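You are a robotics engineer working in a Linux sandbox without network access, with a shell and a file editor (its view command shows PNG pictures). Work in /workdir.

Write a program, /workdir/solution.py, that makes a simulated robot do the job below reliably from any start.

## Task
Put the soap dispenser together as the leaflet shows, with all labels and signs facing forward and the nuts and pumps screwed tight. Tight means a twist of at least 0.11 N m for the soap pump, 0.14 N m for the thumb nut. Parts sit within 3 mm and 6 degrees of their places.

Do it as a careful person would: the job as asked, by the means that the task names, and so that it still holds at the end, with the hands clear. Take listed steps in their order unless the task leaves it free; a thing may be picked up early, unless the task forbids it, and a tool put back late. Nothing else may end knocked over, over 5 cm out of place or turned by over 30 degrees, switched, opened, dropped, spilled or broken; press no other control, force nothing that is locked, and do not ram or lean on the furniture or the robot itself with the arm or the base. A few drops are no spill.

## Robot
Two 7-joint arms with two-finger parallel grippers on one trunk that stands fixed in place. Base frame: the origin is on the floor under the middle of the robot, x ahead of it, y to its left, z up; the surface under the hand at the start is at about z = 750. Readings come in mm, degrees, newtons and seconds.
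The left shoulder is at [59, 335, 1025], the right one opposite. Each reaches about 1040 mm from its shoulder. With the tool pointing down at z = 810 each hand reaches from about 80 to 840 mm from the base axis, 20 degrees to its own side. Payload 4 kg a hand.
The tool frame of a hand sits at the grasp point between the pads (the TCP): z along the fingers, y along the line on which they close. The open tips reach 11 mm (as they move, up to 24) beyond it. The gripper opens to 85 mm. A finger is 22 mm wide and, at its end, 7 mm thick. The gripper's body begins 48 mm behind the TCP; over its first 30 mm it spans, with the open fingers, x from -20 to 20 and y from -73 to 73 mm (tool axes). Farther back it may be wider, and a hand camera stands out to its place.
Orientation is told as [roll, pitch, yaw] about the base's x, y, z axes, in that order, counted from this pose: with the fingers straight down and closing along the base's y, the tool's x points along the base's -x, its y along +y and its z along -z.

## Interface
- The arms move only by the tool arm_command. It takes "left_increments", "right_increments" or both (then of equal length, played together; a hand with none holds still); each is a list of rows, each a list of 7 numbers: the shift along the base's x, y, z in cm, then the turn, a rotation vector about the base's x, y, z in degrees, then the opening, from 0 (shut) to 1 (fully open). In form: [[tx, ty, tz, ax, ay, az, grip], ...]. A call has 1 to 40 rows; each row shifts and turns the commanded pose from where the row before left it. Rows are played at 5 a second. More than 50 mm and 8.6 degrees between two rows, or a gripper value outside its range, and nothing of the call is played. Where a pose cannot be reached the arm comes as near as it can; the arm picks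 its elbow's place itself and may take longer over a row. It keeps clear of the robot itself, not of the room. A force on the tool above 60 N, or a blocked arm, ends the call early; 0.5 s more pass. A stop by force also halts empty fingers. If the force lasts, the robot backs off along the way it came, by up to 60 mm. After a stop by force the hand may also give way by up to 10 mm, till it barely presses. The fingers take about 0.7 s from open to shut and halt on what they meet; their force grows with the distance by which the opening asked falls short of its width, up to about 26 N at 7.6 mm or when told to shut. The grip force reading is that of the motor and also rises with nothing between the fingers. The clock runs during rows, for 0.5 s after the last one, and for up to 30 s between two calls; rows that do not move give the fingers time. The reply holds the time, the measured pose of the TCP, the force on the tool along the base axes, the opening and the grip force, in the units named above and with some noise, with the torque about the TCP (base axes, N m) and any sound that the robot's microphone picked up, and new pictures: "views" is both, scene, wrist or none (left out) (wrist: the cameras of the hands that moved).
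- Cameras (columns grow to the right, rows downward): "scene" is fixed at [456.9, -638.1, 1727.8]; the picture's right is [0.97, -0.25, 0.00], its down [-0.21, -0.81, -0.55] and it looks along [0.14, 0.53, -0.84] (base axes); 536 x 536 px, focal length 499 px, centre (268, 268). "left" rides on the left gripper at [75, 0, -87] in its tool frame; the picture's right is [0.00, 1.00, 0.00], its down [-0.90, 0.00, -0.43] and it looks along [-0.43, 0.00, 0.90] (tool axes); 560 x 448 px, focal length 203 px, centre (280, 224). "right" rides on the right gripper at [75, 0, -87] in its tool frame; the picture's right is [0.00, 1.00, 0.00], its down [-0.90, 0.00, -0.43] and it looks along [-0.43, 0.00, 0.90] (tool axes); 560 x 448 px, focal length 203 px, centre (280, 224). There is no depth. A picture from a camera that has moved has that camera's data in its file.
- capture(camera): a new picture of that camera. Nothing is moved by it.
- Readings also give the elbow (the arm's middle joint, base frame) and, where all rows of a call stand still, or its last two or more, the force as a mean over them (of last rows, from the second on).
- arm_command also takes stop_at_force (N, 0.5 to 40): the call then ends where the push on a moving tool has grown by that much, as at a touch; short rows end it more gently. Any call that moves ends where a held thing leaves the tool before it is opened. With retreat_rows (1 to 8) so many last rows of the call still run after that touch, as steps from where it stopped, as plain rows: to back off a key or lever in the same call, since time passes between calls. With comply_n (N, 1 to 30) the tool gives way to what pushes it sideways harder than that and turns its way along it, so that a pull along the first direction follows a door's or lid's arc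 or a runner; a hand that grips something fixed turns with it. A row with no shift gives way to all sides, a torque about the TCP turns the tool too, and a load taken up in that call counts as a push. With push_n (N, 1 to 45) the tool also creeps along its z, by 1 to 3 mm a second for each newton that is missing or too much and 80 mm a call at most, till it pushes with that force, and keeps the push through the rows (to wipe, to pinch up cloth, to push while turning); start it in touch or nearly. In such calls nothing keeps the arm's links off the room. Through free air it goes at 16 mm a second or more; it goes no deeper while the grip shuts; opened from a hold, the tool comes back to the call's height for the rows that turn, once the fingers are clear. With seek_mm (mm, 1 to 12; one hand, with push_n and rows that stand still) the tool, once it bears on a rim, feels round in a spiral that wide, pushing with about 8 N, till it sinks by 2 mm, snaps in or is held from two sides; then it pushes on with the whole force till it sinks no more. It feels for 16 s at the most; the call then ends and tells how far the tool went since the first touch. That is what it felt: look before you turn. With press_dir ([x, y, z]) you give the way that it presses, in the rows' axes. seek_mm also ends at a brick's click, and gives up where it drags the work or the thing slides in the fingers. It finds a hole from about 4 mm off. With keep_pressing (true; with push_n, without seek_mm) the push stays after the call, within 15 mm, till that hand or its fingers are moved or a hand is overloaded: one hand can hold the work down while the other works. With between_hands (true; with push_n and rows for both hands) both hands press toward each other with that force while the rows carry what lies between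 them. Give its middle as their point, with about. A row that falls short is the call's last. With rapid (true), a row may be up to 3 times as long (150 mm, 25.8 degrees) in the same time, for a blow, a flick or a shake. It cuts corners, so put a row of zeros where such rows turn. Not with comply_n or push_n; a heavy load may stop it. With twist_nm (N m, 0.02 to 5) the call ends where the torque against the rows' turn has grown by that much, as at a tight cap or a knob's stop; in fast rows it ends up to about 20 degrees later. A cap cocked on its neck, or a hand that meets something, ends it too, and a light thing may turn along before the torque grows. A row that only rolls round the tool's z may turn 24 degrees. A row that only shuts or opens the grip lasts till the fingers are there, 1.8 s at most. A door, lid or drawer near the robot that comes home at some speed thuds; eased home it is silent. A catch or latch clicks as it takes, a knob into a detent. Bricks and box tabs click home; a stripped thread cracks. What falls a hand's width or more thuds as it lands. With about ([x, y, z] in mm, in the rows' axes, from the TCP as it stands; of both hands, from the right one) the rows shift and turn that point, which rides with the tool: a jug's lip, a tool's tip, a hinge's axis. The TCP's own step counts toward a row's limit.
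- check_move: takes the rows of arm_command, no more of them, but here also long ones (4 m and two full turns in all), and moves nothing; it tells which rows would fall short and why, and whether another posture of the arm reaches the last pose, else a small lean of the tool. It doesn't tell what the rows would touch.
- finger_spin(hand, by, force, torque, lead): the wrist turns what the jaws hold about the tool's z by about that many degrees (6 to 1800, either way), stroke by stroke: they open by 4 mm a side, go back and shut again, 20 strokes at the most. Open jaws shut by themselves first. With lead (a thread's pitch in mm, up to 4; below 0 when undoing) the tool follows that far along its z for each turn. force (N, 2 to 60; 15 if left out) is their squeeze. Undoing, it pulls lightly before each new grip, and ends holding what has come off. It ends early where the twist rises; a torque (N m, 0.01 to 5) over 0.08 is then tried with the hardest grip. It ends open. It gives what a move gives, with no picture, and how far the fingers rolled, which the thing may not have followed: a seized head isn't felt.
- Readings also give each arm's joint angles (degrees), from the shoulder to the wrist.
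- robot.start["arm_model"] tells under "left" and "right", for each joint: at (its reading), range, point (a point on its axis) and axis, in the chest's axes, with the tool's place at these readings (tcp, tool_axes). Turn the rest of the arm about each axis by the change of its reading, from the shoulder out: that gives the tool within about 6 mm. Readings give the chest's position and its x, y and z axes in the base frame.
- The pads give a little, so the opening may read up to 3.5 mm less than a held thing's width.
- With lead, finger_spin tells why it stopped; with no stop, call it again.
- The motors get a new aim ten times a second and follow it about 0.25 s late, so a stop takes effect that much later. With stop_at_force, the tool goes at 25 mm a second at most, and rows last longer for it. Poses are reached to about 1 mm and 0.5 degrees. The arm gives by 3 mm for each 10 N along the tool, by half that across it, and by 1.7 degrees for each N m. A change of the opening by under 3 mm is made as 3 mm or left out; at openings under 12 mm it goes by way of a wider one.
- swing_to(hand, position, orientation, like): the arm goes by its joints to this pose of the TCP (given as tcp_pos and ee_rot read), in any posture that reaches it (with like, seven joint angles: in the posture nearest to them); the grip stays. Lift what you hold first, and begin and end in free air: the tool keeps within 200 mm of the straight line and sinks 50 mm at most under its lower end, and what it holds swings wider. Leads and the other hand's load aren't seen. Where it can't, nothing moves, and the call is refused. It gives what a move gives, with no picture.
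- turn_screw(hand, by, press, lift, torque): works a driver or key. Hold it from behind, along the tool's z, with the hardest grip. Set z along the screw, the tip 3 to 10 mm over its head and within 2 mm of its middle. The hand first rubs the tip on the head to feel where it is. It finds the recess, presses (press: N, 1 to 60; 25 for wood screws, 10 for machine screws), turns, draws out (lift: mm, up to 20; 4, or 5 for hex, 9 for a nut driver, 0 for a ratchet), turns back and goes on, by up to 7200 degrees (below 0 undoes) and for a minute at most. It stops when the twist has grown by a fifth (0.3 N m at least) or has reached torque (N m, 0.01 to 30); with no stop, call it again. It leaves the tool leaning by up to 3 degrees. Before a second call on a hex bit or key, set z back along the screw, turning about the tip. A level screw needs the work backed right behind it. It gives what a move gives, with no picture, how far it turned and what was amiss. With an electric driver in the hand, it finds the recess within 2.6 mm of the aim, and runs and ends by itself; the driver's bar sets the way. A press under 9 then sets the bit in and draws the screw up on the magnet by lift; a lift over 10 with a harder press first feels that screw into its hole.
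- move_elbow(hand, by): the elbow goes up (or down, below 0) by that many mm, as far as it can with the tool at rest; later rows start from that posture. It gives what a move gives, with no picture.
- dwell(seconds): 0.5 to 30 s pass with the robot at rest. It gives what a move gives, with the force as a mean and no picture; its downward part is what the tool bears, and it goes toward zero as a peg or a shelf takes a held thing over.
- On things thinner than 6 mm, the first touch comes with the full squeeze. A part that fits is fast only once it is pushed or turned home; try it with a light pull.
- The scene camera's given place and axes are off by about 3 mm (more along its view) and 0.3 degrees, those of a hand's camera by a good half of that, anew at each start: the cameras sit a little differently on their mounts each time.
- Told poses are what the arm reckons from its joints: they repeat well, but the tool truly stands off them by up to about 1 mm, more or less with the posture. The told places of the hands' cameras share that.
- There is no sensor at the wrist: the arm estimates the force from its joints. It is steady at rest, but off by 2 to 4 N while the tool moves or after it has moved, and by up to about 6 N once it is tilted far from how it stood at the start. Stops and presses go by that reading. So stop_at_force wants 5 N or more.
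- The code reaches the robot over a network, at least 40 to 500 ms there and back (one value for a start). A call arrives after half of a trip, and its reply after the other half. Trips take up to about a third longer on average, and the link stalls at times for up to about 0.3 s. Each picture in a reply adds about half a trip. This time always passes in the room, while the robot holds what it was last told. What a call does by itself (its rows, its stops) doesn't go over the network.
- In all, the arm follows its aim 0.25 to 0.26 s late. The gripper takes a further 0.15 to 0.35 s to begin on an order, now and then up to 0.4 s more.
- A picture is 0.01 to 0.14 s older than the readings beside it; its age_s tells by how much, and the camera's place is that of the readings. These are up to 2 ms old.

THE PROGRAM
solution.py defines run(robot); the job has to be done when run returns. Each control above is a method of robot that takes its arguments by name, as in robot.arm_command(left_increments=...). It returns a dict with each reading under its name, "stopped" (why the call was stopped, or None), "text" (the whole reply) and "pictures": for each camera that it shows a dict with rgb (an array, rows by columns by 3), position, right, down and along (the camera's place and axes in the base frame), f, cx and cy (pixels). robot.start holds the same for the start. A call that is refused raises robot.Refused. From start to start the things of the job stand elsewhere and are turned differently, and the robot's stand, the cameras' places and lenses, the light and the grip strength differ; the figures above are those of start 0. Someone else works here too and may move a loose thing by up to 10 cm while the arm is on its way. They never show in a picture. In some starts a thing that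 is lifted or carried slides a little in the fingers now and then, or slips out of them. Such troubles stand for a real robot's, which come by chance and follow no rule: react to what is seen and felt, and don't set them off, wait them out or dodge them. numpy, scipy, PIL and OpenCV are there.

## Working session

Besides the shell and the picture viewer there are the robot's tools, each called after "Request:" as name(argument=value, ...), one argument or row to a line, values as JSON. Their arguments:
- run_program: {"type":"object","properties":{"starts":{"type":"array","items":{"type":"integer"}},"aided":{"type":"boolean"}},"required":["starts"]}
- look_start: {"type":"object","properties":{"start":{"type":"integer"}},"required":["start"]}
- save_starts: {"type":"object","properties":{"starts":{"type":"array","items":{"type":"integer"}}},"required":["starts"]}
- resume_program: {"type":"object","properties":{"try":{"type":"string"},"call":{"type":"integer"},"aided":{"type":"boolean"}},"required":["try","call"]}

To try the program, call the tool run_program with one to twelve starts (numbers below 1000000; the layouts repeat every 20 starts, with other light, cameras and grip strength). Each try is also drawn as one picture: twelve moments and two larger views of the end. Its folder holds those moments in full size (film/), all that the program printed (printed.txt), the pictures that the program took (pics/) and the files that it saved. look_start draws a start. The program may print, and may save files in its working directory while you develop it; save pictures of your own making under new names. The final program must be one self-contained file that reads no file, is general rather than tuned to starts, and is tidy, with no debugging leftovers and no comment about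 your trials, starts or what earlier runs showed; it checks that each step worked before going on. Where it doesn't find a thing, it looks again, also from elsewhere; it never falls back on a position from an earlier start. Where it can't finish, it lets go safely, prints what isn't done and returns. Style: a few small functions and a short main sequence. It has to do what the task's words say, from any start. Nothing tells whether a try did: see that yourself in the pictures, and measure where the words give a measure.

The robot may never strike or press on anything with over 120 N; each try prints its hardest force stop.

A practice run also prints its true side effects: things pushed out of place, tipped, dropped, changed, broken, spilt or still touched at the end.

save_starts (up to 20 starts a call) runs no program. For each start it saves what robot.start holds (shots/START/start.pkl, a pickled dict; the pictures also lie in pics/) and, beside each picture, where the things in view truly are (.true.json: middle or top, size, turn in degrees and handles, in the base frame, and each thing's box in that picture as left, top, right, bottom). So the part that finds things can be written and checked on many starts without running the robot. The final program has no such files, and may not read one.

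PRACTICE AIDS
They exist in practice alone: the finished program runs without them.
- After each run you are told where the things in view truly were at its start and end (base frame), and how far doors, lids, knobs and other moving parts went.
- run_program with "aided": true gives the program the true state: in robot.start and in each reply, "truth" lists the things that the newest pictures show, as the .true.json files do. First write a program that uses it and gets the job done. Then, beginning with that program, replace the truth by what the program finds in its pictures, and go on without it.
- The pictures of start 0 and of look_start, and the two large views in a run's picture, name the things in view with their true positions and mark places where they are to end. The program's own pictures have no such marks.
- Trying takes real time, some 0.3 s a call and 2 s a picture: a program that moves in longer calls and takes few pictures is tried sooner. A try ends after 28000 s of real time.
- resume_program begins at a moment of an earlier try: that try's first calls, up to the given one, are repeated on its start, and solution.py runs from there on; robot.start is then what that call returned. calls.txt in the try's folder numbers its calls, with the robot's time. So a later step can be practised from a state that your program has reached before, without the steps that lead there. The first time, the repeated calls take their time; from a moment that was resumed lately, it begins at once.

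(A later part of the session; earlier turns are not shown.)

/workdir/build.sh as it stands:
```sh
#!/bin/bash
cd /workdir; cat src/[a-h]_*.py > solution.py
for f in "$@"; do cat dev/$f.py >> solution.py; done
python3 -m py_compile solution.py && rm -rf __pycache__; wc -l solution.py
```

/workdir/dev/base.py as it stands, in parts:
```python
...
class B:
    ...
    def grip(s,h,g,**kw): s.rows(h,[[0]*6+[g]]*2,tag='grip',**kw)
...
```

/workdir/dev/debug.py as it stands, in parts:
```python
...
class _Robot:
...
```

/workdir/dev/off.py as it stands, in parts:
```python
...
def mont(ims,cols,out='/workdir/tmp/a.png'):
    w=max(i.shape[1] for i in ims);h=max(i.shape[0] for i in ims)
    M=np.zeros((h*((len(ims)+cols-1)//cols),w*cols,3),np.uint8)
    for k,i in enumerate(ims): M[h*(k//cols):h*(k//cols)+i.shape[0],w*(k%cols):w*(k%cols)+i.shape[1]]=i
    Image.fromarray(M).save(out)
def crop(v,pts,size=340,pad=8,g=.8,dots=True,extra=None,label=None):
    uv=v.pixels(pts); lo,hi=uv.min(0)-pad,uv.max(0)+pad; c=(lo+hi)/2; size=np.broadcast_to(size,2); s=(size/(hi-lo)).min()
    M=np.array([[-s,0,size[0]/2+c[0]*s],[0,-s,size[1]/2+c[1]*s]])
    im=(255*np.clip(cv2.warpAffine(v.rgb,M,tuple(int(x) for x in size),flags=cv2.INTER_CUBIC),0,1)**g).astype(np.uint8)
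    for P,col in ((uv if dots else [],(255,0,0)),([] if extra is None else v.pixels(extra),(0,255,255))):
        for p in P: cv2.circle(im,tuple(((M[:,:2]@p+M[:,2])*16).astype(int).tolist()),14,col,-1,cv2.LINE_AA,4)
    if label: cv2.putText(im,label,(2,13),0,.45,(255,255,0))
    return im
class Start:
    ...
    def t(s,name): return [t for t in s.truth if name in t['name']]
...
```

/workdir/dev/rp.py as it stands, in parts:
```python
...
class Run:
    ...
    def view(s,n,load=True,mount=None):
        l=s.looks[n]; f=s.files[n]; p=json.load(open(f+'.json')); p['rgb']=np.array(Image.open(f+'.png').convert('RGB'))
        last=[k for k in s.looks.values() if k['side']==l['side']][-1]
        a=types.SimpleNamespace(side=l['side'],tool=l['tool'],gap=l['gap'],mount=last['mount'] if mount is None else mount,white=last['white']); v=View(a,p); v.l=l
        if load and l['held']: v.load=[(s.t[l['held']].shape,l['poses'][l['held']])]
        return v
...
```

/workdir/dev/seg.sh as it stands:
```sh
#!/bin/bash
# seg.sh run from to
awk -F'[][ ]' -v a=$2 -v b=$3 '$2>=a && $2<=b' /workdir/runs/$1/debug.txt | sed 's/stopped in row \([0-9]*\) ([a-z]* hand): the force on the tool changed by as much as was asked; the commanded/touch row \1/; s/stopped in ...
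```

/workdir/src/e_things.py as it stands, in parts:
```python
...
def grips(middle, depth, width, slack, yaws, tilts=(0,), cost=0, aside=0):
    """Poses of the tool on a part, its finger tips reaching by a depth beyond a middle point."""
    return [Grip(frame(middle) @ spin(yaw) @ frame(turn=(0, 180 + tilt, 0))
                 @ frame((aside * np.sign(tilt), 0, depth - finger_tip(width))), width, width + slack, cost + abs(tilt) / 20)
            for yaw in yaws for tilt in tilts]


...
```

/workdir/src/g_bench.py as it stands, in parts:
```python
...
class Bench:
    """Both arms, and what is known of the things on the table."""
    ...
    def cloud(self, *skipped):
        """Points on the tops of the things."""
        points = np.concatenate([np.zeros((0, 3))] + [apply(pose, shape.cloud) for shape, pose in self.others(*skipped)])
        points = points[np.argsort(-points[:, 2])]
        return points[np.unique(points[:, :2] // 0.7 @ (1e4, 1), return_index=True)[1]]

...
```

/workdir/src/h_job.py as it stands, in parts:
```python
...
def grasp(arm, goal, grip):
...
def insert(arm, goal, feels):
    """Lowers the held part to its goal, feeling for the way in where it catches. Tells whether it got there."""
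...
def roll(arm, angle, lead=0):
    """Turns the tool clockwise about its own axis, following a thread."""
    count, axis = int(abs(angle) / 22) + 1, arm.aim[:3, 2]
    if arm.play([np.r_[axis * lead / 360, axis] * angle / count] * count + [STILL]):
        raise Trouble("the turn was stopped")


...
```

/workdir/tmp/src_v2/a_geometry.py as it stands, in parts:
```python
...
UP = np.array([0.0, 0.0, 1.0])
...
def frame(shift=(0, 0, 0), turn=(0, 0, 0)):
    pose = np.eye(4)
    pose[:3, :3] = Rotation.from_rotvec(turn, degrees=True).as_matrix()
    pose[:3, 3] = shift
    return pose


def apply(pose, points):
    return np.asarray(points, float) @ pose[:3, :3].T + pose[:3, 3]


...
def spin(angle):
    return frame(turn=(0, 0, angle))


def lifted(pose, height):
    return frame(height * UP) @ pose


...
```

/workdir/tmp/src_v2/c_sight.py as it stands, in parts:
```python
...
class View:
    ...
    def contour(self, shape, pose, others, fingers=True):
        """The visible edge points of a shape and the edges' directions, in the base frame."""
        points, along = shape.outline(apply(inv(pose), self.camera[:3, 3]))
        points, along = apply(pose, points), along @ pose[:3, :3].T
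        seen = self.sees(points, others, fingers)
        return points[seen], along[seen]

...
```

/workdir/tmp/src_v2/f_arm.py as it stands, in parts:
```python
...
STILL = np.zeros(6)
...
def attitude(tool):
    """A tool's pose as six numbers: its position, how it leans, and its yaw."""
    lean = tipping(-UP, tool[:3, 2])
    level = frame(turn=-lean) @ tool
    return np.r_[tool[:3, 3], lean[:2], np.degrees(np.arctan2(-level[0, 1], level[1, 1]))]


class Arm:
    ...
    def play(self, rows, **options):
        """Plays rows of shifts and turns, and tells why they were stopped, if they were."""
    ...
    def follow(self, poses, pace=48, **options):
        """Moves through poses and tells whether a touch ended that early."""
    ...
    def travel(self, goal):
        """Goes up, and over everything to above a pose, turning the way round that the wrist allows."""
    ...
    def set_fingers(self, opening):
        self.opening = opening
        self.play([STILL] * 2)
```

```bash
cd /workdir && cat dev/rp.py dev/reg.py; for s in 0 2 4 5 11 16; do echo "## $s"; grep -hE "PLAN .*pump|HOLD|IN_PLACE .*pump True|seek|felt" runs/034_start$s/debug.txt | cut -c1-150 | grep -i "pump" ; done | head -70
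```

```text
"""replay helpers: R=Run('018_start0'); R.view(n); R.bench(n)"""
import sys,pickle,types,glob,json
sys.path.insert(0,'/workdir/dev')
from off import *
ns={}; source('abcdefgh',ns); globals().update({k:v for k,v in ns.items() if not k.startswith('__')})
_start=pickle.load(open('/workdir/data/20.pkl','rb'))[0][1]
class Run:
    def __init__(s,name):
        s.dir=f'/workdir/runs/{name}'; d=pickle.load(open(s.dir+'/looks.pkl','rb')); s.looks={l['n']:l for l in d['looks']}; s.calls=d['calls']
        F=sorted((f[:-4] for f in glob.glob(s.dir+'/pics/*.png')),key=lambda f:int(f.split('/')[-1].split('_')[0])); s.files=dict(zip(list(s.looks)[::-1],F[::-1]))
        s.b=Bench(types.SimpleNamespace(start=_start,Refused=KeyError)); s.t={t.name:t for t in s.b.things}
    def view(s,n,load=True,mount=None):
        l=s.looks[n]; f=s.files[n]; p=json.load(open(f+'.json')); p['rgb']=np.array(Image.open(f+'.png').convert('RGB'))
        last=[k for k in s.looks.values() if k['side']==l['side']][-1]
        a=types.SimpleNamespace(side=l['side'],tool=l['tool'],gap=l['gap'],mount=last['mount'] if mount is None else mount,white=last['white']); v=View(a,p); v.l=l
        if load and l['held']: v.load=[(s.t[l['held']].shape,l['poses'][l['held']])]
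        return v
    def bench(s,n):
        l=s.looks[n]
        for k,p in l['poses'].items(): s.t[k].pose=p
        for a in s.b.arms: a.part=s.t[l['held']] if l['held'] and a.side==l['side'] else None
        return s.b
    def draw(s,n,names=(),size=(700,560),focus=None,g=.8,pad=25,after=False):
        v=s.view(n,False); b=s.bench(n); P=[]
        if after:
            m=min([k for k in s.looks if k>n],default=n); b=s.bench(m)
        for k in names:
            t=s.t[k]; P.append(v.contour(t.shape,t.pose,b.others(t))[0])
        P=np.concatenate(P) if P else np.zeros((0,3))
        if focus is None:
            F=apply(v.camera,np.array([[-280,-224,v.focal],[280,224,v.focal]])); pad=0
        else: F=apply(s.t[focus].pose,s.t[focus].shape.cloud)
        return crop(v,F,size,pad,g,False,P if len(P) else None,str(n))
def P(T): return '%.1f,%.1f,%.1f y%.1f t%.1f' % (*T[:3, 3], np.degrees(np.arctan2(T[1, 0], T[0, 0])), np.degrees(np.arccos(np.clip(T[2, 2], -1, 1))))
"""offline regression: reg.py hold|find runs..."""
import sys,re; sys.path.insert(0,'/workdir/dev')
from rp import *
import rp
MID = {STAND: (0, 0, 67.5), BOTTLE: (0, 0, 67.5), PLATE: (0, 0, 4), NUT: (0, 0, 7), PUMP: (0, -7.5, -26), SIGN: (0, 0, 14), BOARD: (0, 0, 8), RACK: (0, 0, 59), LEAFLET: (0, 0, 133), REST: (0, 0, 10)}
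def err(t,pose,truth):
    key='soap pump' if t.shape is PUMP else 'thumb nut' if t.shape is NUT else t.name
    c=apply(pose,MID[t.shape]); T=[u for u in truth if key in u['name']]
    if not T: return None
    u=min(T,key=lambda u:norm(c-u['centre'])); tilt=np.degrees(np.arccos(np.clip(pose[2,2],-1,1)))
    y=wrap(np.degrees(np.arctan2(pose[1,0],pose[0,0]))-u['yaw']); y={NUT:0,PLATE:wrap(2*y)/2,SIGN:wrap(2*y)/2,BOTTLE:wrap(4*y)/4}.get(t.shape,y)*(u['tilt']<30)
    return np.r_[c-u['centre'],y,tilt-(min(u['tilt'],180-u['tilt']) if t.shape is PLATE else u['tilt'])]
def bad(e): return bool(e is not None and (norm(e[:2])>2.3 or abs(e[2])>2.5 or abs(e[3])>3.5 or abs(e[4])>3))
np.set_printoptions(precision=1,suppress=True,linewidth=200)
def holds(run,only=''):
    R=Run(run)
    for n,l in R.looks.items():
        if not l['held'] or only not in l['held']: continue
        t=R.t[l['held']]; v=R.view(n,False); t.pose=old=l['tool']@l['before']
        a=types.SimpleNamespace(part=t,tool=l['tool'],hold=l['before'],lowest=None); Arm.check_hold(a,v)
        s=[fit(t.shape,p,[v],[],l['tool'],(0.2,0.2,0.2,.01,.01,.01))[0] for p in (old,t.pose)]; e0,e1=err(t,old,l['truth']),err(t,t.pose,l['truth'])
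        if max(apart(old,t.pose))>.01 or bad(e1): print(run[4:],n,t.name,'n%d'%len(v.contour(t.shape,old,[])[0]),'%.2f %.2f'%tuple(s),e0,e1,'BAD'*bad(e1),flush=True)
def episodes(run):
    R=Run(run); N=list(R.looks); picked=set(); seen=set()
    for line in open(R.dir+'/debug.txt'):
        if m:=re.match(r'\[(\d+) \d+s\]  picked (.*) [lr] -?\d',line): picked.add(m[2])
        if m:=re.match(r'\[(\d+) \d+s\]   find (.*) (\d+) v',line):
            n,name,k=int(m[1]),m[2],int(m[3]); i=N.index(n) if n in N else None
            if i is None or i<12 or not R.t[name].loose or R.looks[n]['poses'][name] is None or (n,name) in seen: continue
            seen.add((n,name)); L=N[i-k+1:i+1]; b=R.bench(n); t=R.t[name]; t.pose=R.looks[L[0]]['poses'][name]; t.origin=t.pose if name in picked else None
            if t.pose is not None: yield R,b,t,L
def finds(run,only='',top=1300):
    tot=nb=0
    for R,b,t,L in episodes(run):
        if only not in t.name or L[-1]>top: continue
        V=[R.view(n) for n in L]; q,p=judge(t,t.pose,V,b.others(t)); truth=sum((R.looks[n]['truth'] for n in L),[]); e0,e=err(t,t.pose,truth),err(t,p,truth); tot+=1
        if bad(e) or q<.5: nb+=1; print(run[4:],L[-1],t.name,len(L),'v q%.2f'%q,e0,e,'BAD'*bad(e),flush=True)
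    print(run,nb,'of',tot)
if __name__=='__main__':
    for r in sys.argv[3:]: dict(hold=holds,find=finds)[sys.argv[1]](r,sys.argv[2])
## 0
[386 944s] PLAN right thumb nut right grip [ -6.9  19.   17.6 -70.5 -25.7 110. ] to pump board 72.8,-62.8,14.4 y-138.4 t35.0 rolls -32 121 0.5s
[400 981s] PLAN right thumb nut right grip [  0.   22.3  12.  -90.    0.   90. ] to pump board -66.0,-60.0,14.4 y-93.2 t35.0 rolls -66 148 0.6s
## 2
[512 1314s] PLAN shampoo pump right grip [ -0.    0.   25.6  -0.   -0.  -60. ] to stand -70.0,16.0,138.0 y0.0 t0.0 rolls 9 -35 0.9s
[536 1374s] IN_PLACE shampoo pump True [-0.1 -0.   5.6] [ 0.   0.  -0.7] left 720
[536 1374s] IN_PLACE shampoo pump True [-0.1 -0.   5.6] [ 0.   0.  -0.7] left 720
[578 1474s] IN_PLACE shampoo pump True [-0. -0. -1.] [ 0.  -0.  -2.3] left -2
[584 1494s] PLAN conditioner pump right grip [  0.    0.   25.6  -0.    0.  -90. ] to stand 0.0,16.0,138.0 y0.0 t0.0 rolls -12 -62 0.6s
[618 1584s] IN_PLACE conditioner pump True [-0.1 -1.1  5.9] [-0.  -0.  -2.1] left 720
[618 1584s] IN_PLACE conditioner pump True [-0.1 -1.1  5.9] [-0.  -0.  -2.1] left 720
[660 1683s] IN_PLACE conditioner pump True [ 0.  -0.1 -0.8] [ 0. -0. -3.] left -1
[666 1704s] PLAN body wash pump right grip [  0.    0.   25.6  -0.    0.  -90. ] to stand 70.0,16.0,138.0 y0.0 t0.0 rolls -4 -58 0.6s
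[690 1764s] IN_PLACE body wash pump True [-0.1  0.1  5.5] [ 0.   0.  -1.4] left 720
[690 1764s] IN_PLACE body wash pump True [-0.1  0.1  5.5] [ 0.   0.  -1.4] left 720
[736 1872s] IN_PLACE body wash pump True [ 0.  -0.1 -0.5] [-0.   0.  -0.6] left 1
## 4
[470 1231s] PLAN shampoo pump right grip [ -0.    0.   25.6  -0.   -0.  -60. ] to stand -70.0,16.0,138.0 y0.0 t0.0 rolls 6 -45 1.1s
[496 1299s] IN_PLACE shampoo pump True [0.1 0.  5.3] [0.  0.  0.6] left 720
[496 1299s] IN_PLACE shampoo pump True [0.1 0.  5.3] [0.  0.  0.6] left 720
[536 1399s] IN_PLACE shampoo pump True [ 0. -0. -1.] [-0.  -0.  -1.5] left -2
[542 1423s] PLAN conditioner pump right grip [  0.    0.   25.6  -0.    0.  -90. ] to stand 0.0,16.0,138.0 y0.0 t0.0 rolls -32 -74 1.1s
[574 1505s] IN_PLACE conditioner pump True [ 0.1 -0.   5.7] [-0.  -0.   0.7] left 720
[574 1505s] IN_PLACE conditioner pump True [ 0.1 -0.   5.7] [-0.  -0.   0.7] left 720
[616 1609s] IN_PLACE conditioner pump True [ 0.9 -0.9 -0.7] [-0.  -0.  -4.3] left -5
[624 1637s] PLAN body wash pump right grip [  0.    0.   25.6  -0.    0.  -90. ] to stand 70.0,16.0,138.0 y0.0 t0.0 rolls -15 -72 0.8s
[648 1699s] IN_PLACE body wash pump True [ 0.1 -0.   5.6] [-0.  -0.   0.5] left 720
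[648 1699s] IN_PLACE body wash pump True [ 0.1 -0.   5.6] [-0.  -0.   0.5] left 720
[690 1804s] IN_PLACE body wash pump True [ 0.1 -0.1 -1.2] [ 0.  -0.  -1.5] left -2
## 5
[369 968s] PLAN right thumb nut right grip [   0.    22.8    6.1 -105.     0.    90. ] to pump board 74.0,-60.0,14.3 y-89.2 t35.0 rolls -141 151 0.8s
[516 1303s] PLAN shampoo pump right grip [ -0.    0.   25.6  -0.   -0.  -60. ] to stand -70.0,16.0,138.0 y0.0 t0.0 rolls 27 -11 0.7s
[550 1391s] IN_PLACE shampoo pump True [-0.1 -0.1  5.5] [ 0.   0.  -2.4] left 720
[550 1391s] IN_PLACE shampoo pump True [-0.1 -0.1  5.5] [ 0.   0.  -2.4] left 720
[592 1488s] IN_PLACE shampoo pump True [-0.  -0.1 -1. ] [ 0.  -0.  -2.1] left 0
[598 1508s] PLAN conditioner pump right grip [ -0.    0.   25.6  -0.   -0.  -60. ] to stand 0.0,16.0,138.0 y0.0 t0.0 rolls 35 -5 0.7s
[632 1596s] IN_PLACE conditioner pump True [0.1 0.  5.4] [-0.   0.  -5.8] left 720
[632 1596s] IN_PLACE conditioner pump True [0.1 0.  5.4] [-0.   0.  -5.8] left 720
[674 1691s] IN_PLACE conditioner pump True [ 0.  -0.  -0.9] [ 0.   0.  -7.7] left -2
[680 1713s] PLAN body wash pump right grip [  0.    0.   25.6  -0.    0.  -90. ] to stand 70.0,16.0,138.0 y0.0 t0.0 rolls 13 -28 0.6s
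[712 1793s] IN_PLACE body wash pump True [ 0.1 -0.   5.5] [0. 0. 1.] left 720
[712 1793s] IN_PLACE body wash pump True [ 0.1 -0.   5.5] [0. 0. 1.] left 720
[754 1887s] IN_PLACE body wash pump True [ 0.1 -0.1 -0.8] [ 0.  -0.  -1.6] left -3
## 11
[605 1611s] PLAN shampoo pump right grip [  0.    0.   25.6  -0.    0.  -90. ] to stand -70.0,16.0,138.0 y0.0 t0.0 rolls -4 -98 0.8s
[629 1670s] IN_PLACE shampoo pump True [0.1 0.1 5.2] [-0.   0.  -1.6] left 720
[629 1670s] IN_PLACE shampoo pump True [0.1 0.1 5.2] [-0.   0.  -1.6] left 720
[671 1770s] IN_PLACE shampoo pump True [-0.  -0.  -1.1] [ 0.  -0.  -3.3] left -2
[679 1796s] PLAN conditioner pump right grip [  0.    0.   25.6  -0.    0.  -90. ] to stand 0.0,16.0,138.0 y0.0 t0.0 rolls -13 -99 0.7s
[713 1898s] IN_PLACE conditioner pump True [ 0.1 -0.1  5.6] [ -0.   -0.  -10.2] left 720
[713 1898s] IN_PLACE conditioner pump True [ 0.1 -0.1  5.6] [ -0.   -0.  -10.2] left 720
[757 2001s] IN_PLACE conditioner pump True [ 0.1 -0.  -0.8] [-0.  -0.  -8.4] left 2
[763 2025s] PLAN body wash pump right grip [  0.    0.   25.6  -0.    0.  -90. ] to stand 70.0,16.0,138.0 y0.0 t0.0 rolls -23 -99 0.7s
[797 2116s] IN_PLACE body wash pump True [ 0.1 -0.   5.2] [-0.  -0.  -0.7] left 720
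[797 2116s] IN_PLACE body wash pump True [ 0.1 -0.   5.2] [-0.  -0.  -0.7] left 720
[841 2224s] IN_PLACE body wash pump True [ 0.  -0.  -0.6] [-0.  -0.  -2.1] left -1
## 16
[533 1252s] PLAN shampoo pump right grip [  0.    0.   25.6  -0.    0.  -90. ] to stand -70.0,16.0,138.0 y0.0 t0.0 rolls -12 -25 0.5s
[567 1336s] IN_PLACE shampoo pump True [-0.2 -1.6  6.1] [-0.   0.   2.4] left 720
[567 1336s] IN_PLACE shampoo pump True [-0.2 -1.6  6.1] [-0.   0.   2.4] left 720
[609 1426s] IN_PLACE shampoo pump True [-0.8 -1.   0.5] [-0.   0.   1.7] left -1
[613 1444s] PLAN conditioner pump right grip [  0.    0.   25.6  -0.    0.  -90. ] to stand 0.0,16.0,138.0 y0.0 t0.0 rolls 3 -18 0.5s
[647 1526s] IN_PLACE conditioner pump True [-1.1 -1.   5.7] [-0.   0.   1.5] left 720
[647 1526s] IN_PLACE conditioner pump True [-1.1 -1.   5.7] [-0.   0.   1.5] left 720
[689 1618s] IN_PLACE conditioner pump True [ 0.  -0.2 -0.6] [ 0.  -0.  -0.4] left -2
[693 1636s] PLAN body wash pump right grip [  0.    0.   25.6  -0.    0.  -90. ] to stand 70.0,16.0,138.0 y0.0 t0.0 rolls -4 -11 0.6s
[717 1694s] IN_PLACE body wash pump True [ 0.  -0.1  6.1] [-0.  -0.   1.6] left 720
[717 1694s] IN_PLACE body wash pump True [ 0.  -0.1  6.1] [-0.  -0.   1.6] left 720
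[757 1780s] IN_PLACE body wash pump True [-0.  -0.2 -0.3] [-0.  -0.  -0.8] left -2
```

```bash
cd /workdir && dev/seg.sh 034_start5 598 632 170; dev/seg.sh 034_start11 679 713 170; cat dev/off.py | head -60
```

```text
[598 1508s]  look r 518.5,-318.6,975.4 lean -0,0 yaw -67 roll 103/104
[598 1508s]   find pump board 2 v True q 0.83/0.83 n1 504.4,-379.9,750.0 y-81.9 t0.0 ERR [ 0.4  0.1 -0. ] y0 T0 0.1s
[598 1508s]   find conditioner pump 2 v True q 0.70/0.70 n1 544.1,-374.2,868.1 y-82.0 t0.0 ERR [ 0.6 -0.3  0.1] y-0 T0 0.2s
[598 1508s]   orient conditioner pump True 71/0 65/0 65/0 63/0 65/0 65/0 61/0 61/0 60/0 59/0 60/0 58/0 59/0 66/0 66/0 63/0 62/0 67/0 544.1,-374.2,868.1 y-82.0 t0.0 ERR [ 
[598 1508s] IN_PLACE conditioner pump False [347.6  26.7 -13.9] [-0.  -0.  -0.7] 
[598 1508s] IN_PLACE conditioner pump False [347.6  26.7 -13.9] [-0.  -0.  -0.7] 
[598 1508s] PLAN conditioner pump right grip [ -0.    0.   25.6  -0.   -0.  -60. ] to stand 0.0,16.0,138.0 y0.0 t0.0 rolls 35 -5 0.7s
[601 1517s]  look r 543.3,-374.2,971.8 lean 0,0 yaw -142 roll 42/36
[601 1517s]   find conditioner pump 1 v True q 0.65/0.65 n1 544.0,-374.2,868.3 y-82.7 t0.0 ERR [ 0.6 -0.1  0.3] y-1 T0 0.1s
[604 1521s]  look r 544.0,-374.6,950.3 lean 0,0 yaw -142 roll 42/35
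[604 1521s]   find conditioner pump 2 v True q 0.65/0.65 n1 544.0,-374.2,868.4 y-82.3 t0.0 ERR [ 0.6 -0.2  0.4] y-0 T0 0.1s
[607 1530s]  picked conditioner pump r 544.2,-374.5,1000.0 lean 0,0 yaw -142 roll 42/36 gap 31.8
[610 1534s]  look r 464.9,-34.7,1072.2 lean 0,-0 yaw -142 roll -1/-3 held ERR [ 0.7  0.3 -0.3] y-1 T0
[610 1534s]   find stand 1 v True q 0.73/0.73 n1 450.0,-35.7,750.0 y-81.3 t0.0 ERR [0.  0.3 0.5] y-0 T0 0.1s
[613 1539s]  look r 465.6,-33.1,1026.5 lean 0,0 yaw -142 roll -2/-4 held ERR [ 0.8 -0.4  0.1] y-1 T0
[613 1539s]   find stand 2 v True q 0.77/0.77 n1 449.5,-35.9,750.0 y-81.2 t0.0 ERR [-0.5  0.1  0.5] y-0 T0 0.2s
[613 1539s]  insert goal 465.4,-33.4,913.5 aim err [-0.2  0.1  0.1] [-0.1  0.2 -0.1]
[615 1551s]    > r touch row 9  [465.6, -33.0, 921.5] F [-1.6, 0.3, 1.7] [0.2, -0.27, -0.07] gap 31.4
[615 1551s]  inserted False [0.2 0.4 8. ] [-0.4 -0.2  0.1]
[618 1554s]  look r 465.0,-34.1,1073.4 lean 0,0 yaw -141 roll -0/-3 held ERR [ 1.4 -1.3 -1.1] y6 T1
[618 1554s]   find stand 1 v True q 0.74/0.74 n1 449.8,-36.2,750.0 y-81.2 t0.0 ERR [-0.2 -0.2  0.5] y-0 T0 0.1s
[621 1559s]  look r 465.7,-33.9,1026.4 lean 0,0 yaw -142 roll -1/-4 held ERR [ 1.1 -1.  -1.1] y6 T1
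[621 1559s]   find stand 2 v True q 0.76/0.76 n1 449.3,-36.4,750.0 y-81.2 t0.0 ERR [-0.7 -0.4  0.5] y-0 T0 0.2s
[621 1559s]  insert goal 465.2,-33.8,913.5 aim err [-0.  -0.2  0. ] [ 0.1  0.  -0.2]
[623 1570s]    > r touch row 8  [465.6, -33.7, 921.4] F [-0.2, 0.3, 0.7] [0.17, -0.13, -0.17] gap 31.4
[624 1578s]    > r stopped in row 2 (right hand): it sank and bears again, or is held from two sides; the commanded pos the right tool went since the first touch: [0.0, -
[625 1580s]    > r touch row 5  [466.2, -35.8, 912.0] F [-0.9, 0.1, 1.1] [0.19, -0.17, 0.0] gap 31.4
[625 1580s]  inserted True [ 1.  -2.  -1.5] [ 1.  -0.4 -0.1]
[625 1580s]  let go r 466.2,-35.8,912.0 lean 1,-0 yaw -141 roll -1/-4 1.7,16.9,136.5 y-0.1 t1.0
[630 1588s]  look r 490.2,-90.2,974.5 lean 0,-0 yaw 113 roll -89/-102
[632 1596s]  look r 411.8,-8.4,973.6 lean 0,-0 yaw -26 roll 94/104
[632 1596s]   find stand 2 v True q 0.75/0.75 n1 449.0,-36.7,750.0 y-81.3 t0.0 ERR [-1.   0.3  0.5] y-0 T0 0.2s
[632 1596s]   find conditioner pump 2 v True q 0.70/0.70 n1 464.8,-34.4,887.3 y-86.9 t0.0 ERR [0.4 0.2 0.3] y1 T0 0.2s
[632 1596s]   orient conditioner pump True 70/0 59/0 52/0 53/0 53/0 55/0 55/0 52/0 54/0 53/0 56/0 57/0 56/0 55/0 55/0 54/0 55/0 55/0 464.9,-34.4,887.4 y-87.0 t0.0 ERR [0.
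[632 1596s] IN_PLACE conditioner pump True [0.1 0.  5.4] [-0.   0.  -5.8] left 720
[632 1596s] IN_PLACE conditioner pump True [0.1 0.  5.4] [-0.   0.  -5.8] left 720
[632 1596s] SCREW conditioner pump
[679 1796s]  look r 446.9,-334.1,975.4 lean -0,0 yaw -68 roll 108/103
[679 1796s]   find pump board 2 v True q 0.82/0.82 n1 430.4,-382.0,750.0 y-102.5 t0.0 ERR [-0.6  1.  -0. ] y0 T0 0.1s
[679 1796s]   find conditioner pump 2 v True q 0.51/0.51 n9 469.5,-390.7,867.7 y-101.6 t0.0 ERR [ 0.2  0.8 -0.3] y1 T0 2.9s
[679 1796s]   orient conditioner pump True 51/0 47/0 41/0 42/0 44/0 45/0 41/0 42/0 42/0 41/0 42/0 42/0 44/0 43/0 46/0 51/0 44/0 45/0 469.5,-390.7,867.8 y-101.6 t0.0 ERR [
[679 1796s] IN_PLACE conditioner pump False [105.9 311.9 -14.2] [-0.   0.  36.5] 
[679 1796s] IN_PLACE conditioner pump False [105.9 311.9 -14.2] [-0.   0.  36.5] 
[679 1796s] PLAN conditioner pump right grip [  0.    0.   25.6  -0.    0.  -90. ] to stand 0.0,16.0,138.0 y0.0 t0.0 rolls -13 -99 0.7s
[682 1808s]  look r 469.1,-389.5,971.7 lean -0,0 yaw 168 roll 0/-12
[682 1808s]   find conditioner pump 1 v True q 0.60/0.60 n1 469.5,-390.7,867.5 y-100.7 t0.0 ERR [ 0.1  0.7 -0.5] y2 T0 0.1s
[685 1813s]  look r 469.0,-390.6,949.3 lean -0,0 yaw 169 roll 2/-11
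[685 1813s]   find conditioner pump 2 v True q 0.59/0.59 n1 469.5,-390.8,867.5 y-100.8 t0.0 ERR [ 0.1  0.6 -0.5] y2 T0 0.2s
[688 1822s]  picked conditioner pump r 468.8,-390.2,999.1 lean 0,-0 yaw 169 roll 1/-10 gap 31.9
[691 1827s]  look r 340.0,-87.4,1073.9 lean 0,-0 yaw 132 roll -88/-96 HOLD change [-0.2 -0.1 -0.4] [-0.2 -1.   1. ] held ERR [-2.1  0.7 -0.3] y6 T0
[691 1827s]   find stand 1 v True q 0.60/0.60 n1 329.4,-75.4,750.0 y-138.2 t0.0 ERR [-0.6  0.6  0.5] y-0 T0 0.1s
[694 1832s]  look r 339.7,-86.6,1026.7 lean -1,-1 yaw 133 roll -88/-97 held ERR [-1.7  0.8 -0.6] y6 T1
[694 1832s]   find stand 2 v True q 0.63/0.63 n1 329.8,-74.8,750.0 y-138.1 t0.0 ERR [-0.2  1.2  0.5] y-0 T0 0.2s
[694 1832s]  insert goal 340.0,-86.5,913.4 aim err [0.1 0.4 0.3] [ 0.  -0.   0.1]
[696 1844s]    > r touch row 7  [340.7, -85.9, 922.1] F [0.2, -0.2, 1.0] [-0.19, 0.12, -0.03] gap 31.7
[696 1844s]  inserted False [0.7 0.6 8.7] [ 0.1 -0.   0.1]
[699 1848s]  look r 340.2,-86.7,1073.5 lean -1,-1 yaw 133 roll -88/-96 held ERR [-1.2  0.7  0.2] y6 T1
[699 1848s]   find stand 1 v True q 0.66/0.66 n1 329.6,-74.9,750.0 y-138.0 t0.0 ERR [-0.4  1.1  0.5] y-0 T0 0.1s
[702 1853s]  look r 339.5,-86.4,1025.8 lean -1,-1 yaw 133 roll -88/-97 held ERR [-1.9  1.  -0.5] y6 T1
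[702 1853s]   find stand 2 v True q 0.69/0.69 n1 329.4,-74.9,750.0 y-138.1 t0.0 ERR [-0.6  1.1  0.5] y-0 T0 0.2s
[702 1853s]  insert goal 339.6,-86.5,913.4 aim err [-0.2  0.1 -0.3] [ 0. -0. -0.]
[704 1864s]    > r touch row 8  [339.8, -86.2, 921.6] F [-0.1, 0.1, -1.0] [0.0, 0.01, -0.01] gap 31.7
[705 1882s]    > r  the right tool went since the first touch: [2.2, -5.5, 0.7] [341.2, -92.4, 913.0] F [3.5, 12.8, 6.3] [0.2, 0.1, 0.0] gap 31.2
[706 1884s]    > r touch row 5  [340.0, -90.8, 912.4] F [-0.9, 3.1, -0.7] [-0.09, 0.14, -0.13] gap 31.2
[706 1884s]  inserted True [ 0.4 -4.3 -1. ] [ 0.7 -0.4 -0.2]
[706 1884s]  let go r 340.0,-90.8,912.4 lean 0,-2 yaw 133 roll -87/-100 2.2,19.3,137.1 y-0.2 t0.8
[711 1890s]  look r 371.2,-142.2,975.0 lean 0,0 yaw 121 roll -87/-99
[713 1898s]  look r 283.8,-72.0,975.4 lean -0,-0 yaw -19 roll 105/102
[713 1898s]   find stand 2 v True q 0.61/0.61 n1 329.2,-75.3,750.0 y-137.7 t0.0 ERR [-0.8  0.7  0.5] y0 T0 0.2s
[713 1898s]   find conditioner pump 2 v True q 0.57/0.57 n1 339.8,-87.1,887.5 y-147.6 t0.0 ERR [-0.2  0.2  0.5] y1 T0 0.2s
[713 1898s]   orient conditioner pump True 57/0 49/0 46/0 49/0 45/0 44/0 48/0 48/0 46/0 48/0 47/0 45/0 45/0 46/0 46/0 44/0 44/0 50/0 339.8,-87.1,887.6 y-147.8 t0.0 ERR [-
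[713 1898s] IN_PLACE conditioner pump True [ 0.1 -0.1  5.6] [ -0.   -0.  -10.2] left 720
[713 1898s] IN_PLACE conditioner pump True [ 0.1 -0.1  5.6] [ -0.   -0.  -10.2] left 720
[713 1898s] SCREW conditioner pump
"""offline helpers: exec the sources, load data"""
import sys,pickle,types,glob,json
import numpy as np, cv2
from PIL import Image
np.set_printoptions(precision=2,suppress=True,linewidth=170)
def source(parts,ns):
    for p in parts: exec(compile(open(glob.glob(f'/workdir/src/{p}_*.py')[0]).read(),p,'exec'),ns)
def mont(ims,cols,out='/workdir/tmp/a.png'):
    w=max(i.shape[1] for i in ims);h=max(i.shape[0] for i in ims)
    M=np.zeros((h*((len(ims)+cols-1)//cols),w*cols,3),np.uint8)
    for k,i in enumerate(ims): M[h*(k//cols):h*(k//cols)+i.shape[0],w*(k%cols):w*(k%cols)+i.shape[1]]=i
    Image.fromarray(M).save(out)
def crop(v,pts,size=340,pad=8,g=.8,dots=True,extra=None,label=None):
    uv=v.pixels(pts); lo,hi=uv.min(0)-pad,uv.max(0)+pad; c=(lo+hi)/2; size=np.broadcast_to(size,2); s=(size/(hi-lo)).min()
    M=np.array([[-s,0,size[0]/2+c[0]*s],[0,-s,size[1]/2+c[1]*s]])
    im=(255*np.clip(cv2.warpAffine(v.rgb,M,tuple(int(x) for x in size),flags=cv2.INTER_CUBIC),0,1)**g).astype(np.uint8)
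    for P,col in ((uv if dots else [],(255,0,0)),([] if extra is None else v.pixels(extra),(0,255,255))):
        for p in P: cv2.circle(im,tuple(((M[:,:2]@p+M[:,2])*16).astype(int).tolist()),14,col,-1,cv2.LINE_AA,4)
    if label: cv2.putText(im,label,(2,13),0,.45,(255,255,0))
    return im
class Start:
    def __init__(s,n,ns,tags=None,cal=True):
        Rot=ns['Rotation']; s.n=n; log=pickle.load(open(f'/workdir/data/{n}.pkl','rb')); s.views=[]; s.arms={}; seen={}
        for tag,r in log:
            for t in r.get('truth',[]):
                if not any(k==t['name'] and np.linalg.norm(np.subtract(u['centre'],t['centre']))<15 for (k,_),u in seen.items()): seen[t['name'],len(seen)]=t
            for side,p in r['pictures'].items():
                if side=='scene': continue
                tool=ns['frame'](r[side+'_tcp_pos'],Rot.from_euler('xyz',r[side+'_ee_rot'],degrees=True).as_rotvec(degrees=True))@ns['frame'](turn=(0,180,0))
                a=s.arms.setdefault(side,types.SimpleNamespace(side=side,mount=ns['frame']((75,0,-87),Rot.from_euler('xyz',[-25.45,0,90],degrees=True).as_rotvec(degrees=True))))
                a.tool,a.gap=tool,r[side+'_finger_gap']
                if tags is None or tag in tags:
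                    v=ns['View'](a,p); v.tag=tag; v.gap=a.gap; s.views.append(v)
        s.truth=list(seen.values())
        for h,a in s.arms.items():
            tab=ns['grid'](ns['steps'](330,600,10),ns['steps'](-200,150,10),[750]); V=s.v('survey',h)
            if V: a.white=np.median(np.concatenate([ns['sample'](v.rgb,v.pixels(tab[v.sees(tab,[])])[None])[0] for v in V]),0)
        try:
            M=pickle.load(open('/workdir/tmp/mounts.pkl','rb'))[n]; s.cal={h:m[0] for h,m in M.items()}; s.stand={h:m[1] for h,m in M.items()}
            if cal:
                for h,a in s.arms.items(): a.mount=s.cal[h]
        except FileNotFoundError: pass
    def t(s,name): return [t for t in s.truth if name in t['name']]
    def v(s,tag,side=None): return [v for v in s.views if v.tag in tag.split() and side in(None,v.arm.side)]
def dims(build,D,items,ns,free=None,sig=2.,reach=1.5,rounds=2):
    """items: (view,pose,others,fingers); build(D,view)->shape. Returns updated D."""
    D=dict(D); free=free or list(D); apply=ns['apply']; inv=np.linalg.inv; D0=dict(D)
    for _ in range(rounds):
        R=[];M=[];W=[]; cache={}
        for v,pose,others,fingers in items:
            def sh(k):
                key=(k,None if fingers else v.gap)
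                if key not in cache: cache[key]=build({**D,**({k:D[k]+1e-4} if k else {})},v)
                return cache[key]
            eye=apply(inv(pose),v.camera[:3,3])
            def raw(s):
                p,a,o,r=np.split(s.edges,[3,6,9],1); n=ns['unit'](np.cross(a,p-eye))*np.sign(r); return p+n*abs(r),a,(n*o).sum(1)>=.69*np.linalg.norm(o,axis=1)
            p,a,ok=raw(sh(None)); ok&=~sh(None).hides(eye,p,-.3); ok&=v.sees(apply(pose,p),others,fingers)
            if ok.sum()<4: continue
            m,w,g=v.match(apply(pose,p[ok]),a[ok]@pose[:3,:3].T,reach); g=g@pose[:3,:3]
```

```bash
cd /workdir && cat > tmp/d1.py <<'E'
import sys; sys.path.insert(0,'/workdir/dev')
from rp import *
ims=[]
for run,ns_ in (('034_start5',(613,618,621)),('034_start11',(691,694,702))):
    R=Run(run)
    for n in ns_:
        v=R.view(n,False); l=v.l; t=R.t[l['held']]; pose=l['poses'][t.name]
        P_=v.contour(t.shape,pose,[])[0]
        ims.append(crop(v,apply(pose,t.shape.cloud[t.shape.cloud[:,2]>-5]),(460,400),15,.5,False,P_,str(n)))
mont(ims,3)
E
python3 tmp/d1.py
```

```text
(no output)
```

View /workdir/tmp/a.png

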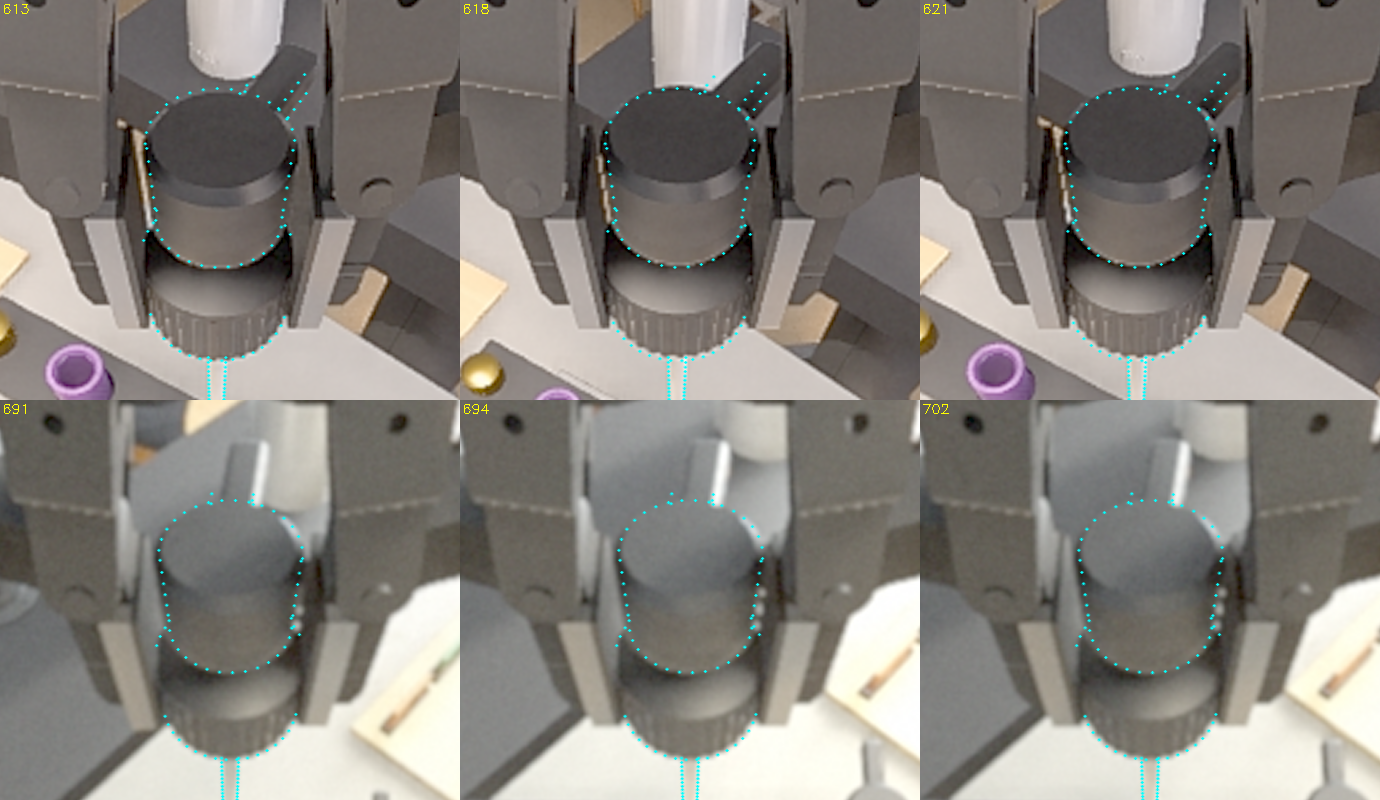

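```bash
cd /workdir && cat dev/exp4.py; ls runs | tail -8; for r in runs/035* runs/036*; do echo "## $r"; cut -c1-230 $r/debug.txt | grep -v "find\|orient\|unwind\|  ->" | head -60; done
```

```text
def run(robot):
    robot = _Robot(robot); b = Bench(robot); arm = b.arms[1]; part = b.parts[7]; grip = part.grips[1]
    def show(tag):
        arm.play([STILL], views="wrist")
        print(tag, arm.tool[:3, 3], arm.reply['right_ft_force'], [(t['centre'], t['yaw'], t['tilt']) for t in arm.reply['truth'] if ('soap pump' in t['name'] or 'stand' in t['name']) and norm(np.subtract(t['centre'][:2], (465, -34))) < 20])
    goal = frame((464.9, -34.4, 887.6)) @ spin(-87) @ grip.pose
    arm.set_fingers(grip.opening); arm.travel(goal); grasp(arm, goal, grip); show('held')
    for pull in (20, 35):
        roll(arm, -45, pull); show('back %d' % pull)
        print(arm.follow([lifted(arm.aim, 14)], 2.5, stop_at_force=10)); show('lifted')
        roll(arm, 39); arm.lower(lifted(arm.aim, -24), 2.5); show('lowered')
    position = goal[:3, 3] - 5 * UP; angle = 755
    arm.set_fingers(grip.opening)
    while angle > 0:
        grasp(arm, upright(position, attitude(arm.aim)[5]), grip)
        stroke = min(angle, max(arm.posture(arm.tool)[0] + 90, 10)); roll(arm, stroke, 3); arm.set_fingers(grip.opening); angle -= stroke
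        arm.follow([lifted(arm.aim, 55)]); show('stroke'); roll(arm, -180)
034_start0
034_start11
034_start16
034_start2
034_start4
034_start5
035_start5
036_start5
## runs/035_start5
[6 1610s]    > arm_command r stopped in row 3 (right hand): the force on the tool changed by as much as was asked; the commanded  [464.6, -34.8, 914.5] F [-0.1, 0.0, 1.1] [0.08, -0.07, -0.1] gap 31.8
[9 1613s]    > arm_command r stopped in row 5 (right hand): the force on the tool changed by as much as was asked; the commanded  [465.3, -34.7, 913.8] F [-1.4, 0.6, 0.7] [-0.12, -0.29, -0.02] gap 31.8
## runs/036_start5
[11 1619s]    > arm_command r stopped in row 7 (right hand): the force on the tool changed by as much as was asked; the commanded  [464.5, -34.8, 924.0] F [-0.3, 1.0, 1.7] [-0.01, -0.11, -0.19] gap 31.4
[18 1629s]    > arm_command r stopped in row 12 (right hand): the force on the tool changed by as much as was asked; the commanded [464.9, -35.0, 924.0] F [-0.1, 0.4, 1.7] [-0.11, 0.01, -0.01] gap 31.4
```

```bash
cd /workdir && for r in runs/035* runs/036*; do echo "## $r"; cut -c1-230 $r/printed.txt | head -40; done; grep -n "spout\|thread" -i runs/036_start5/calls.txt | head -5
```

```text
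## runs/035_start5
held [464.6 -34.7 914. ] [-0.7, -0.4, 0.8] [([457.0, -35.0, 862.0], -88.0, 0)]
True
lifted [464.5 -34.8 914.4] [-0.1, 0.0, 1.1] [([457.0, -35.0, 862.0], -88.0, 0)]
lowered [465.3 -34.7 913.8] [-1.4, 0.6, 0.5] [([458.0, -36.0, 862.0], -81.0, 0)]
cw 30 [464.8 -35.1 914. ] [-0.4, 0.0, -0.1] [([458.0, -32.0, 862.0], -111.0, 1)]
ccw 70 [465.1 -35.4 913.9] [-0.1, 0.0, 0.8] [([460.0, -41.0, 862.0], -41.0, 0)]
stroke [464.5 -34.5 962.5] [0.8, 0.6, 0.1] [([470.0, -28.0, 860.0], 139.0, 0)]
stroke [464.9 -34.6 962.3] [-0.6, -0.3, 0.6] [([459.0, -41.0, 859.0], -41.0, 0)]
stroke [465.1 -34.4 961. ] [-0.6, -0.2, 0.2] [([470.0, -28.0, 857.0], 139.0, 0)]
stroke [464.7 -34.6 961.1] [0.2, -0.1, 0.3] [([459.0, -40.0, 856.0], -41.0, 0)]
stroke [465.3 -34.7 961.9] [-0.6, 0.7, -0.1] [([458.0, -38.0, 855.0], -59.0, 0)]
## runs/036_start5
held [465.3 -34.9 913.5] [0.2, -0.2, 0.5] [([450.0, -37.0, 817.0], -81.0, 0), ([457.0, -35.0, 862.0], -88.0, 0)]
back 20 [465.  -35.3 915. ] [-0.8, 1.1, -0.2] [([450.0, -37.0, 817.0], -81.0, 0), ([458.0, -35.0, 862.0], -84.0, 0)]
False
lifted [464.3 -34.8 929. ] [0.1, 0.5, 0.0] [([450.0, -37.0, 817.0], -81.0, 0), ([457.0, -35.0, 876.0], -84.0, 0)]
lowered [464.6 -34.7 924. ] [-0.3, 1.2, 1.2] [([450.0, -37.0, 817.0], -81.0, 0), ([459.0, -30.0, 871.0], -122.0, 0)]
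back 35 [465.3 -34.8 928.3] [-1.0, -0.2, -0.3] [([450.0, -37.0, 817.0], -81.0, 0), ([458.0, -36.0, 875.0], -77.0, 0)]
False
lifted [465.1 -35.6 942. ] [0.0, -0.5, -0.3] [([450.0, -37.0, 817.0], -81.0, 0), ([458.0, -36.0, 889.0], -77.0, 0)]
lowered [464.9 -35.  924. ] [-0.1, 0.5, 1.3] [([450.0, -37.0, 817.0], -81.0, 0), ([458.0, -31.0, 871.0], -116.0, 0)]
stroke [464.8 -34.4 962.6] [0.4, 0.0, -0.1] [([450.0, -37.0, 817.0], -81.0, 0), ([464.0, -27.0, 862.0], -172.0, 0)]
stroke [464.9 -34.5 961.5] [0.0, -0.3, 0.0] [([450.0, -37.0, 817.0], -81.0, 0), ([465.0, -42.0, 860.0], 9.0, 0)]
stroke [464.8 -34.7 961.4] [-1.0, 0.5, -0.3] [([450.0, -37.0, 817.0], -81.0, 0), ([463.0, -26.0, 859.0], -171.0, 0)]
stroke [464.9 -34.7 960.7] [-0.2, -0.3, 0.4] [([450.0, -37.0, 817.0], -81.0, 0), ([466.0, -42.0, 857.0], 8.0, 0)]
stroke [464.6 -34.3 960.9] [-0.4, 0.6, -0.2] [([450.0, -37.0, 817.0], -81.0, 0), ([461.0, -27.0, 856.0], -145.0, 0)]
```

```bash
cd /workdir && cat > dev/exp5.py <<'E'


def run(robot):
    robot = _Robot(robot); b = Bench(robot); arm = b.arms[1]; part = b.parts[7]; grip = part.grips[1]
    def show(tag):
        arm.play([STILL], views="wrist")
        print(tag, arm.tool[:3, 3], '%.1f' % attitude(arm.tool)[5], arm.reply['right_ft_force'], arm.reply['right_ft_torque'][2], [(t['centre'], t['yaw'], t['tilt']) for t in arm.reply['truth'] if ('soap pump' in t['name']) and norm(np.subtract(t['centre'][:2], (465, -34))) < 20])
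    goal = frame((464.9, -34.4, 887.6)) @ spin(-87) @ grip.pose
    arm.set_fingers(grip.opening); arm.travel(goal); grasp(arm, goal, grip); show('held')
    arm.play([np.r_[2.0 * UP, 0, 0, 0], STILL]); show('pull')
    for k in range(10):
        roll(arm, -5, 3); show('back %d' % (5 * k + 5))
    print(arm.follow([lifted(arm.aim, 14)], 2.5, stop_at_force=10)); show('lifted')
E
./build.sh debug exp5
```

```text
1290 solution.py
```

Request:
resume_program(
  try="034_start5",
  call=632,
  aided=true,
)

```text
start 5: the program ran to its end; ended at 1633 s after 29 calls; force stops 0; side effects: soap pump1 is still touched; picture: runs/037_start5/film.png
truly, at the start (base frame, mm): dispenser stand middle [449.0, -37.0, 817.0], turned -81.0 degrees; shampoo refill middle [474.0, 162.0, 825.0], turned 81.0 degrees; shampoo sign middle [430.0, 270.0, 772.0], turned -90.0 degrees; conditioner refill middle [545.0, 348.0, 825.0], turned -95.0 degrees; conditioner sign middle [430.0, 198.0, 772.0], turned -90.0 degrees; body wash refill middle [565.0, 270.0, 825.0], turned -87.0 degrees; body wash sign middle [430.0, 342.0, 772.0], turned -90.0 degrees; lock plate middle [616.0, -18.0, 774.0], turned -80.0 degrees; soap pump middle [526.0, -306.0, 842.0], turned -82.0 degrees; soap pump middle [536.0, -375.0, 842.0], turned -82.0 degrees; soap pump middle [546.0, -445.0, 842.0], turned -82.0 degrees; thumb nut middle [440.0, -473.0, 765.0], turned 37.0 degrees; thumb nut middle [500.0, -238.0, 757.0], turned -119.0 degrees; refill board middle [505.0, 270.0, 758.0], turned -90.0 degrees; pump board middle [504.0, -380.0, 809.0], turned -82.0 degrees; plate rest middle [616.0, -18.0, 760.0], turned -80.0 degrees
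truly, at the end (base frame, mm): dispenser stand middle [450.0, -37.0, 817.0], turned -81.0 degrees; shampoo refill middle [454.0, 35.0, 829.0], turned -83.0 degrees; shampoo sign middle [430.0, 270.0, 772.0], turned -90.0 degrees; conditioner refill middle [465.0, -34.0, 829.0], turned -81.0 degrees; conditioner sign middle [430.0, 198.0, 772.0], turned -90.0 degrees; body wash refill middle [476.0, -104.0, 829.0], turned -81.0 degrees; body wash sign middle [430.0, 342.0, 772.0], turned -90.0 degrees; lock plate middle [465.0, -35.0, 872.0], turned -82.0 degrees; soap pump middle [446.0, 34.0, 855.0], turned -84.0 degrees; soap pump middle [460.0, -40.0, 878.0], turned -38.0 degrees; soap pump middle [546.0, -445.0, 842.0], turned -82.0 degrees; thumb nut middle [446.0, 89.0, 883.0], turned 83.0 degrees; thumb nut middle [484.0, -158.0, 883.0], turned -161.0 degrees; plate rest middle [616.0, -18.0, 760.0], turned -80.0 degrees; refill board middle [505.0, 270.0, 758.0], turned -90.0 degrees; dispenser leaflet middle [810.0, -139.0, 883.0], turned -85.0 degrees
held [464.6 -34.8 912.6] -177.0 [0.0, -0.4, 0.5] -0.03 [([457.0, -35.0, 862.0], -88.0, 0)]
pull [464.4 -34.8 914.6] -177.0 [-0.2, -0.1, 0.2] -0.09 [([457.0, -35.0, 864.0], -88.0, 0)]
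back 5 [465.2 -35.3 914.6] -172.1 [-0.2, 0.4, 0.1] -0.2 [([458.0, -36.0, 864.0], -83.0, 0)]
back 10 [465.1 -35.3 914.7] -167.1 [-0.3, 0.3, -0.3] -0.17 [([458.0, -36.0, 864.0], -78.0, 0)]
back 15 [465.  -35.1 914.7] -162.1 [-0.4, -0.1, -0.4] -0.21 [([458.0, -37.0, 864.0], -73.0, 0)]
back 20 [464.9 -35.  914.7] -157.1 [-0.3, 0.0, -1.6] -0.19 [([458.0, -37.0, 864.0], -68.0, 0)]
back 25 [464.9 -35.  914.9] -152.2 [0.3, 0.0, 0.0] -0.23 [([459.0, -38.0, 864.0], -63.0, 0)]
back 30 [464.7 -34.7 915. ] -147.3 [-0.2, -0.2, 0.5] -0.24 [([459.0, -38.0, 864.0], -58.0, 0)]
back 35 [464.8 -34.7 915.3] -141.9 [-0.3, -1.0, -0.7] -0.16 [([459.0, -39.0, 864.0], -53.0, 0)]
back 40 [464.7 -34.5 915.3] -137.1 [-0.2, 0.1, 0.2] -0.21 [([460.0, -39.0, 864.0], -48.0, 0)]
back 45 [464.8 -35.2 915.2] -132.4 [-0.2, 0.2, -0.2] -0.29 [([460.0, -40.0, 864.0], -43.0, 0)]
back 50 [464.7 -35.  915.4] -127.3 [0.1, -0.1, -0.5] -0.13 [([460.0, -40.0, 864.0], -38.0, 0)]
False
lifted [465.1 -35.  928.8] -127.3 [0.1, 0.4, 0.6] -0.25 [([460.0, -40.0, 878.0], -38.0, 0)]
```

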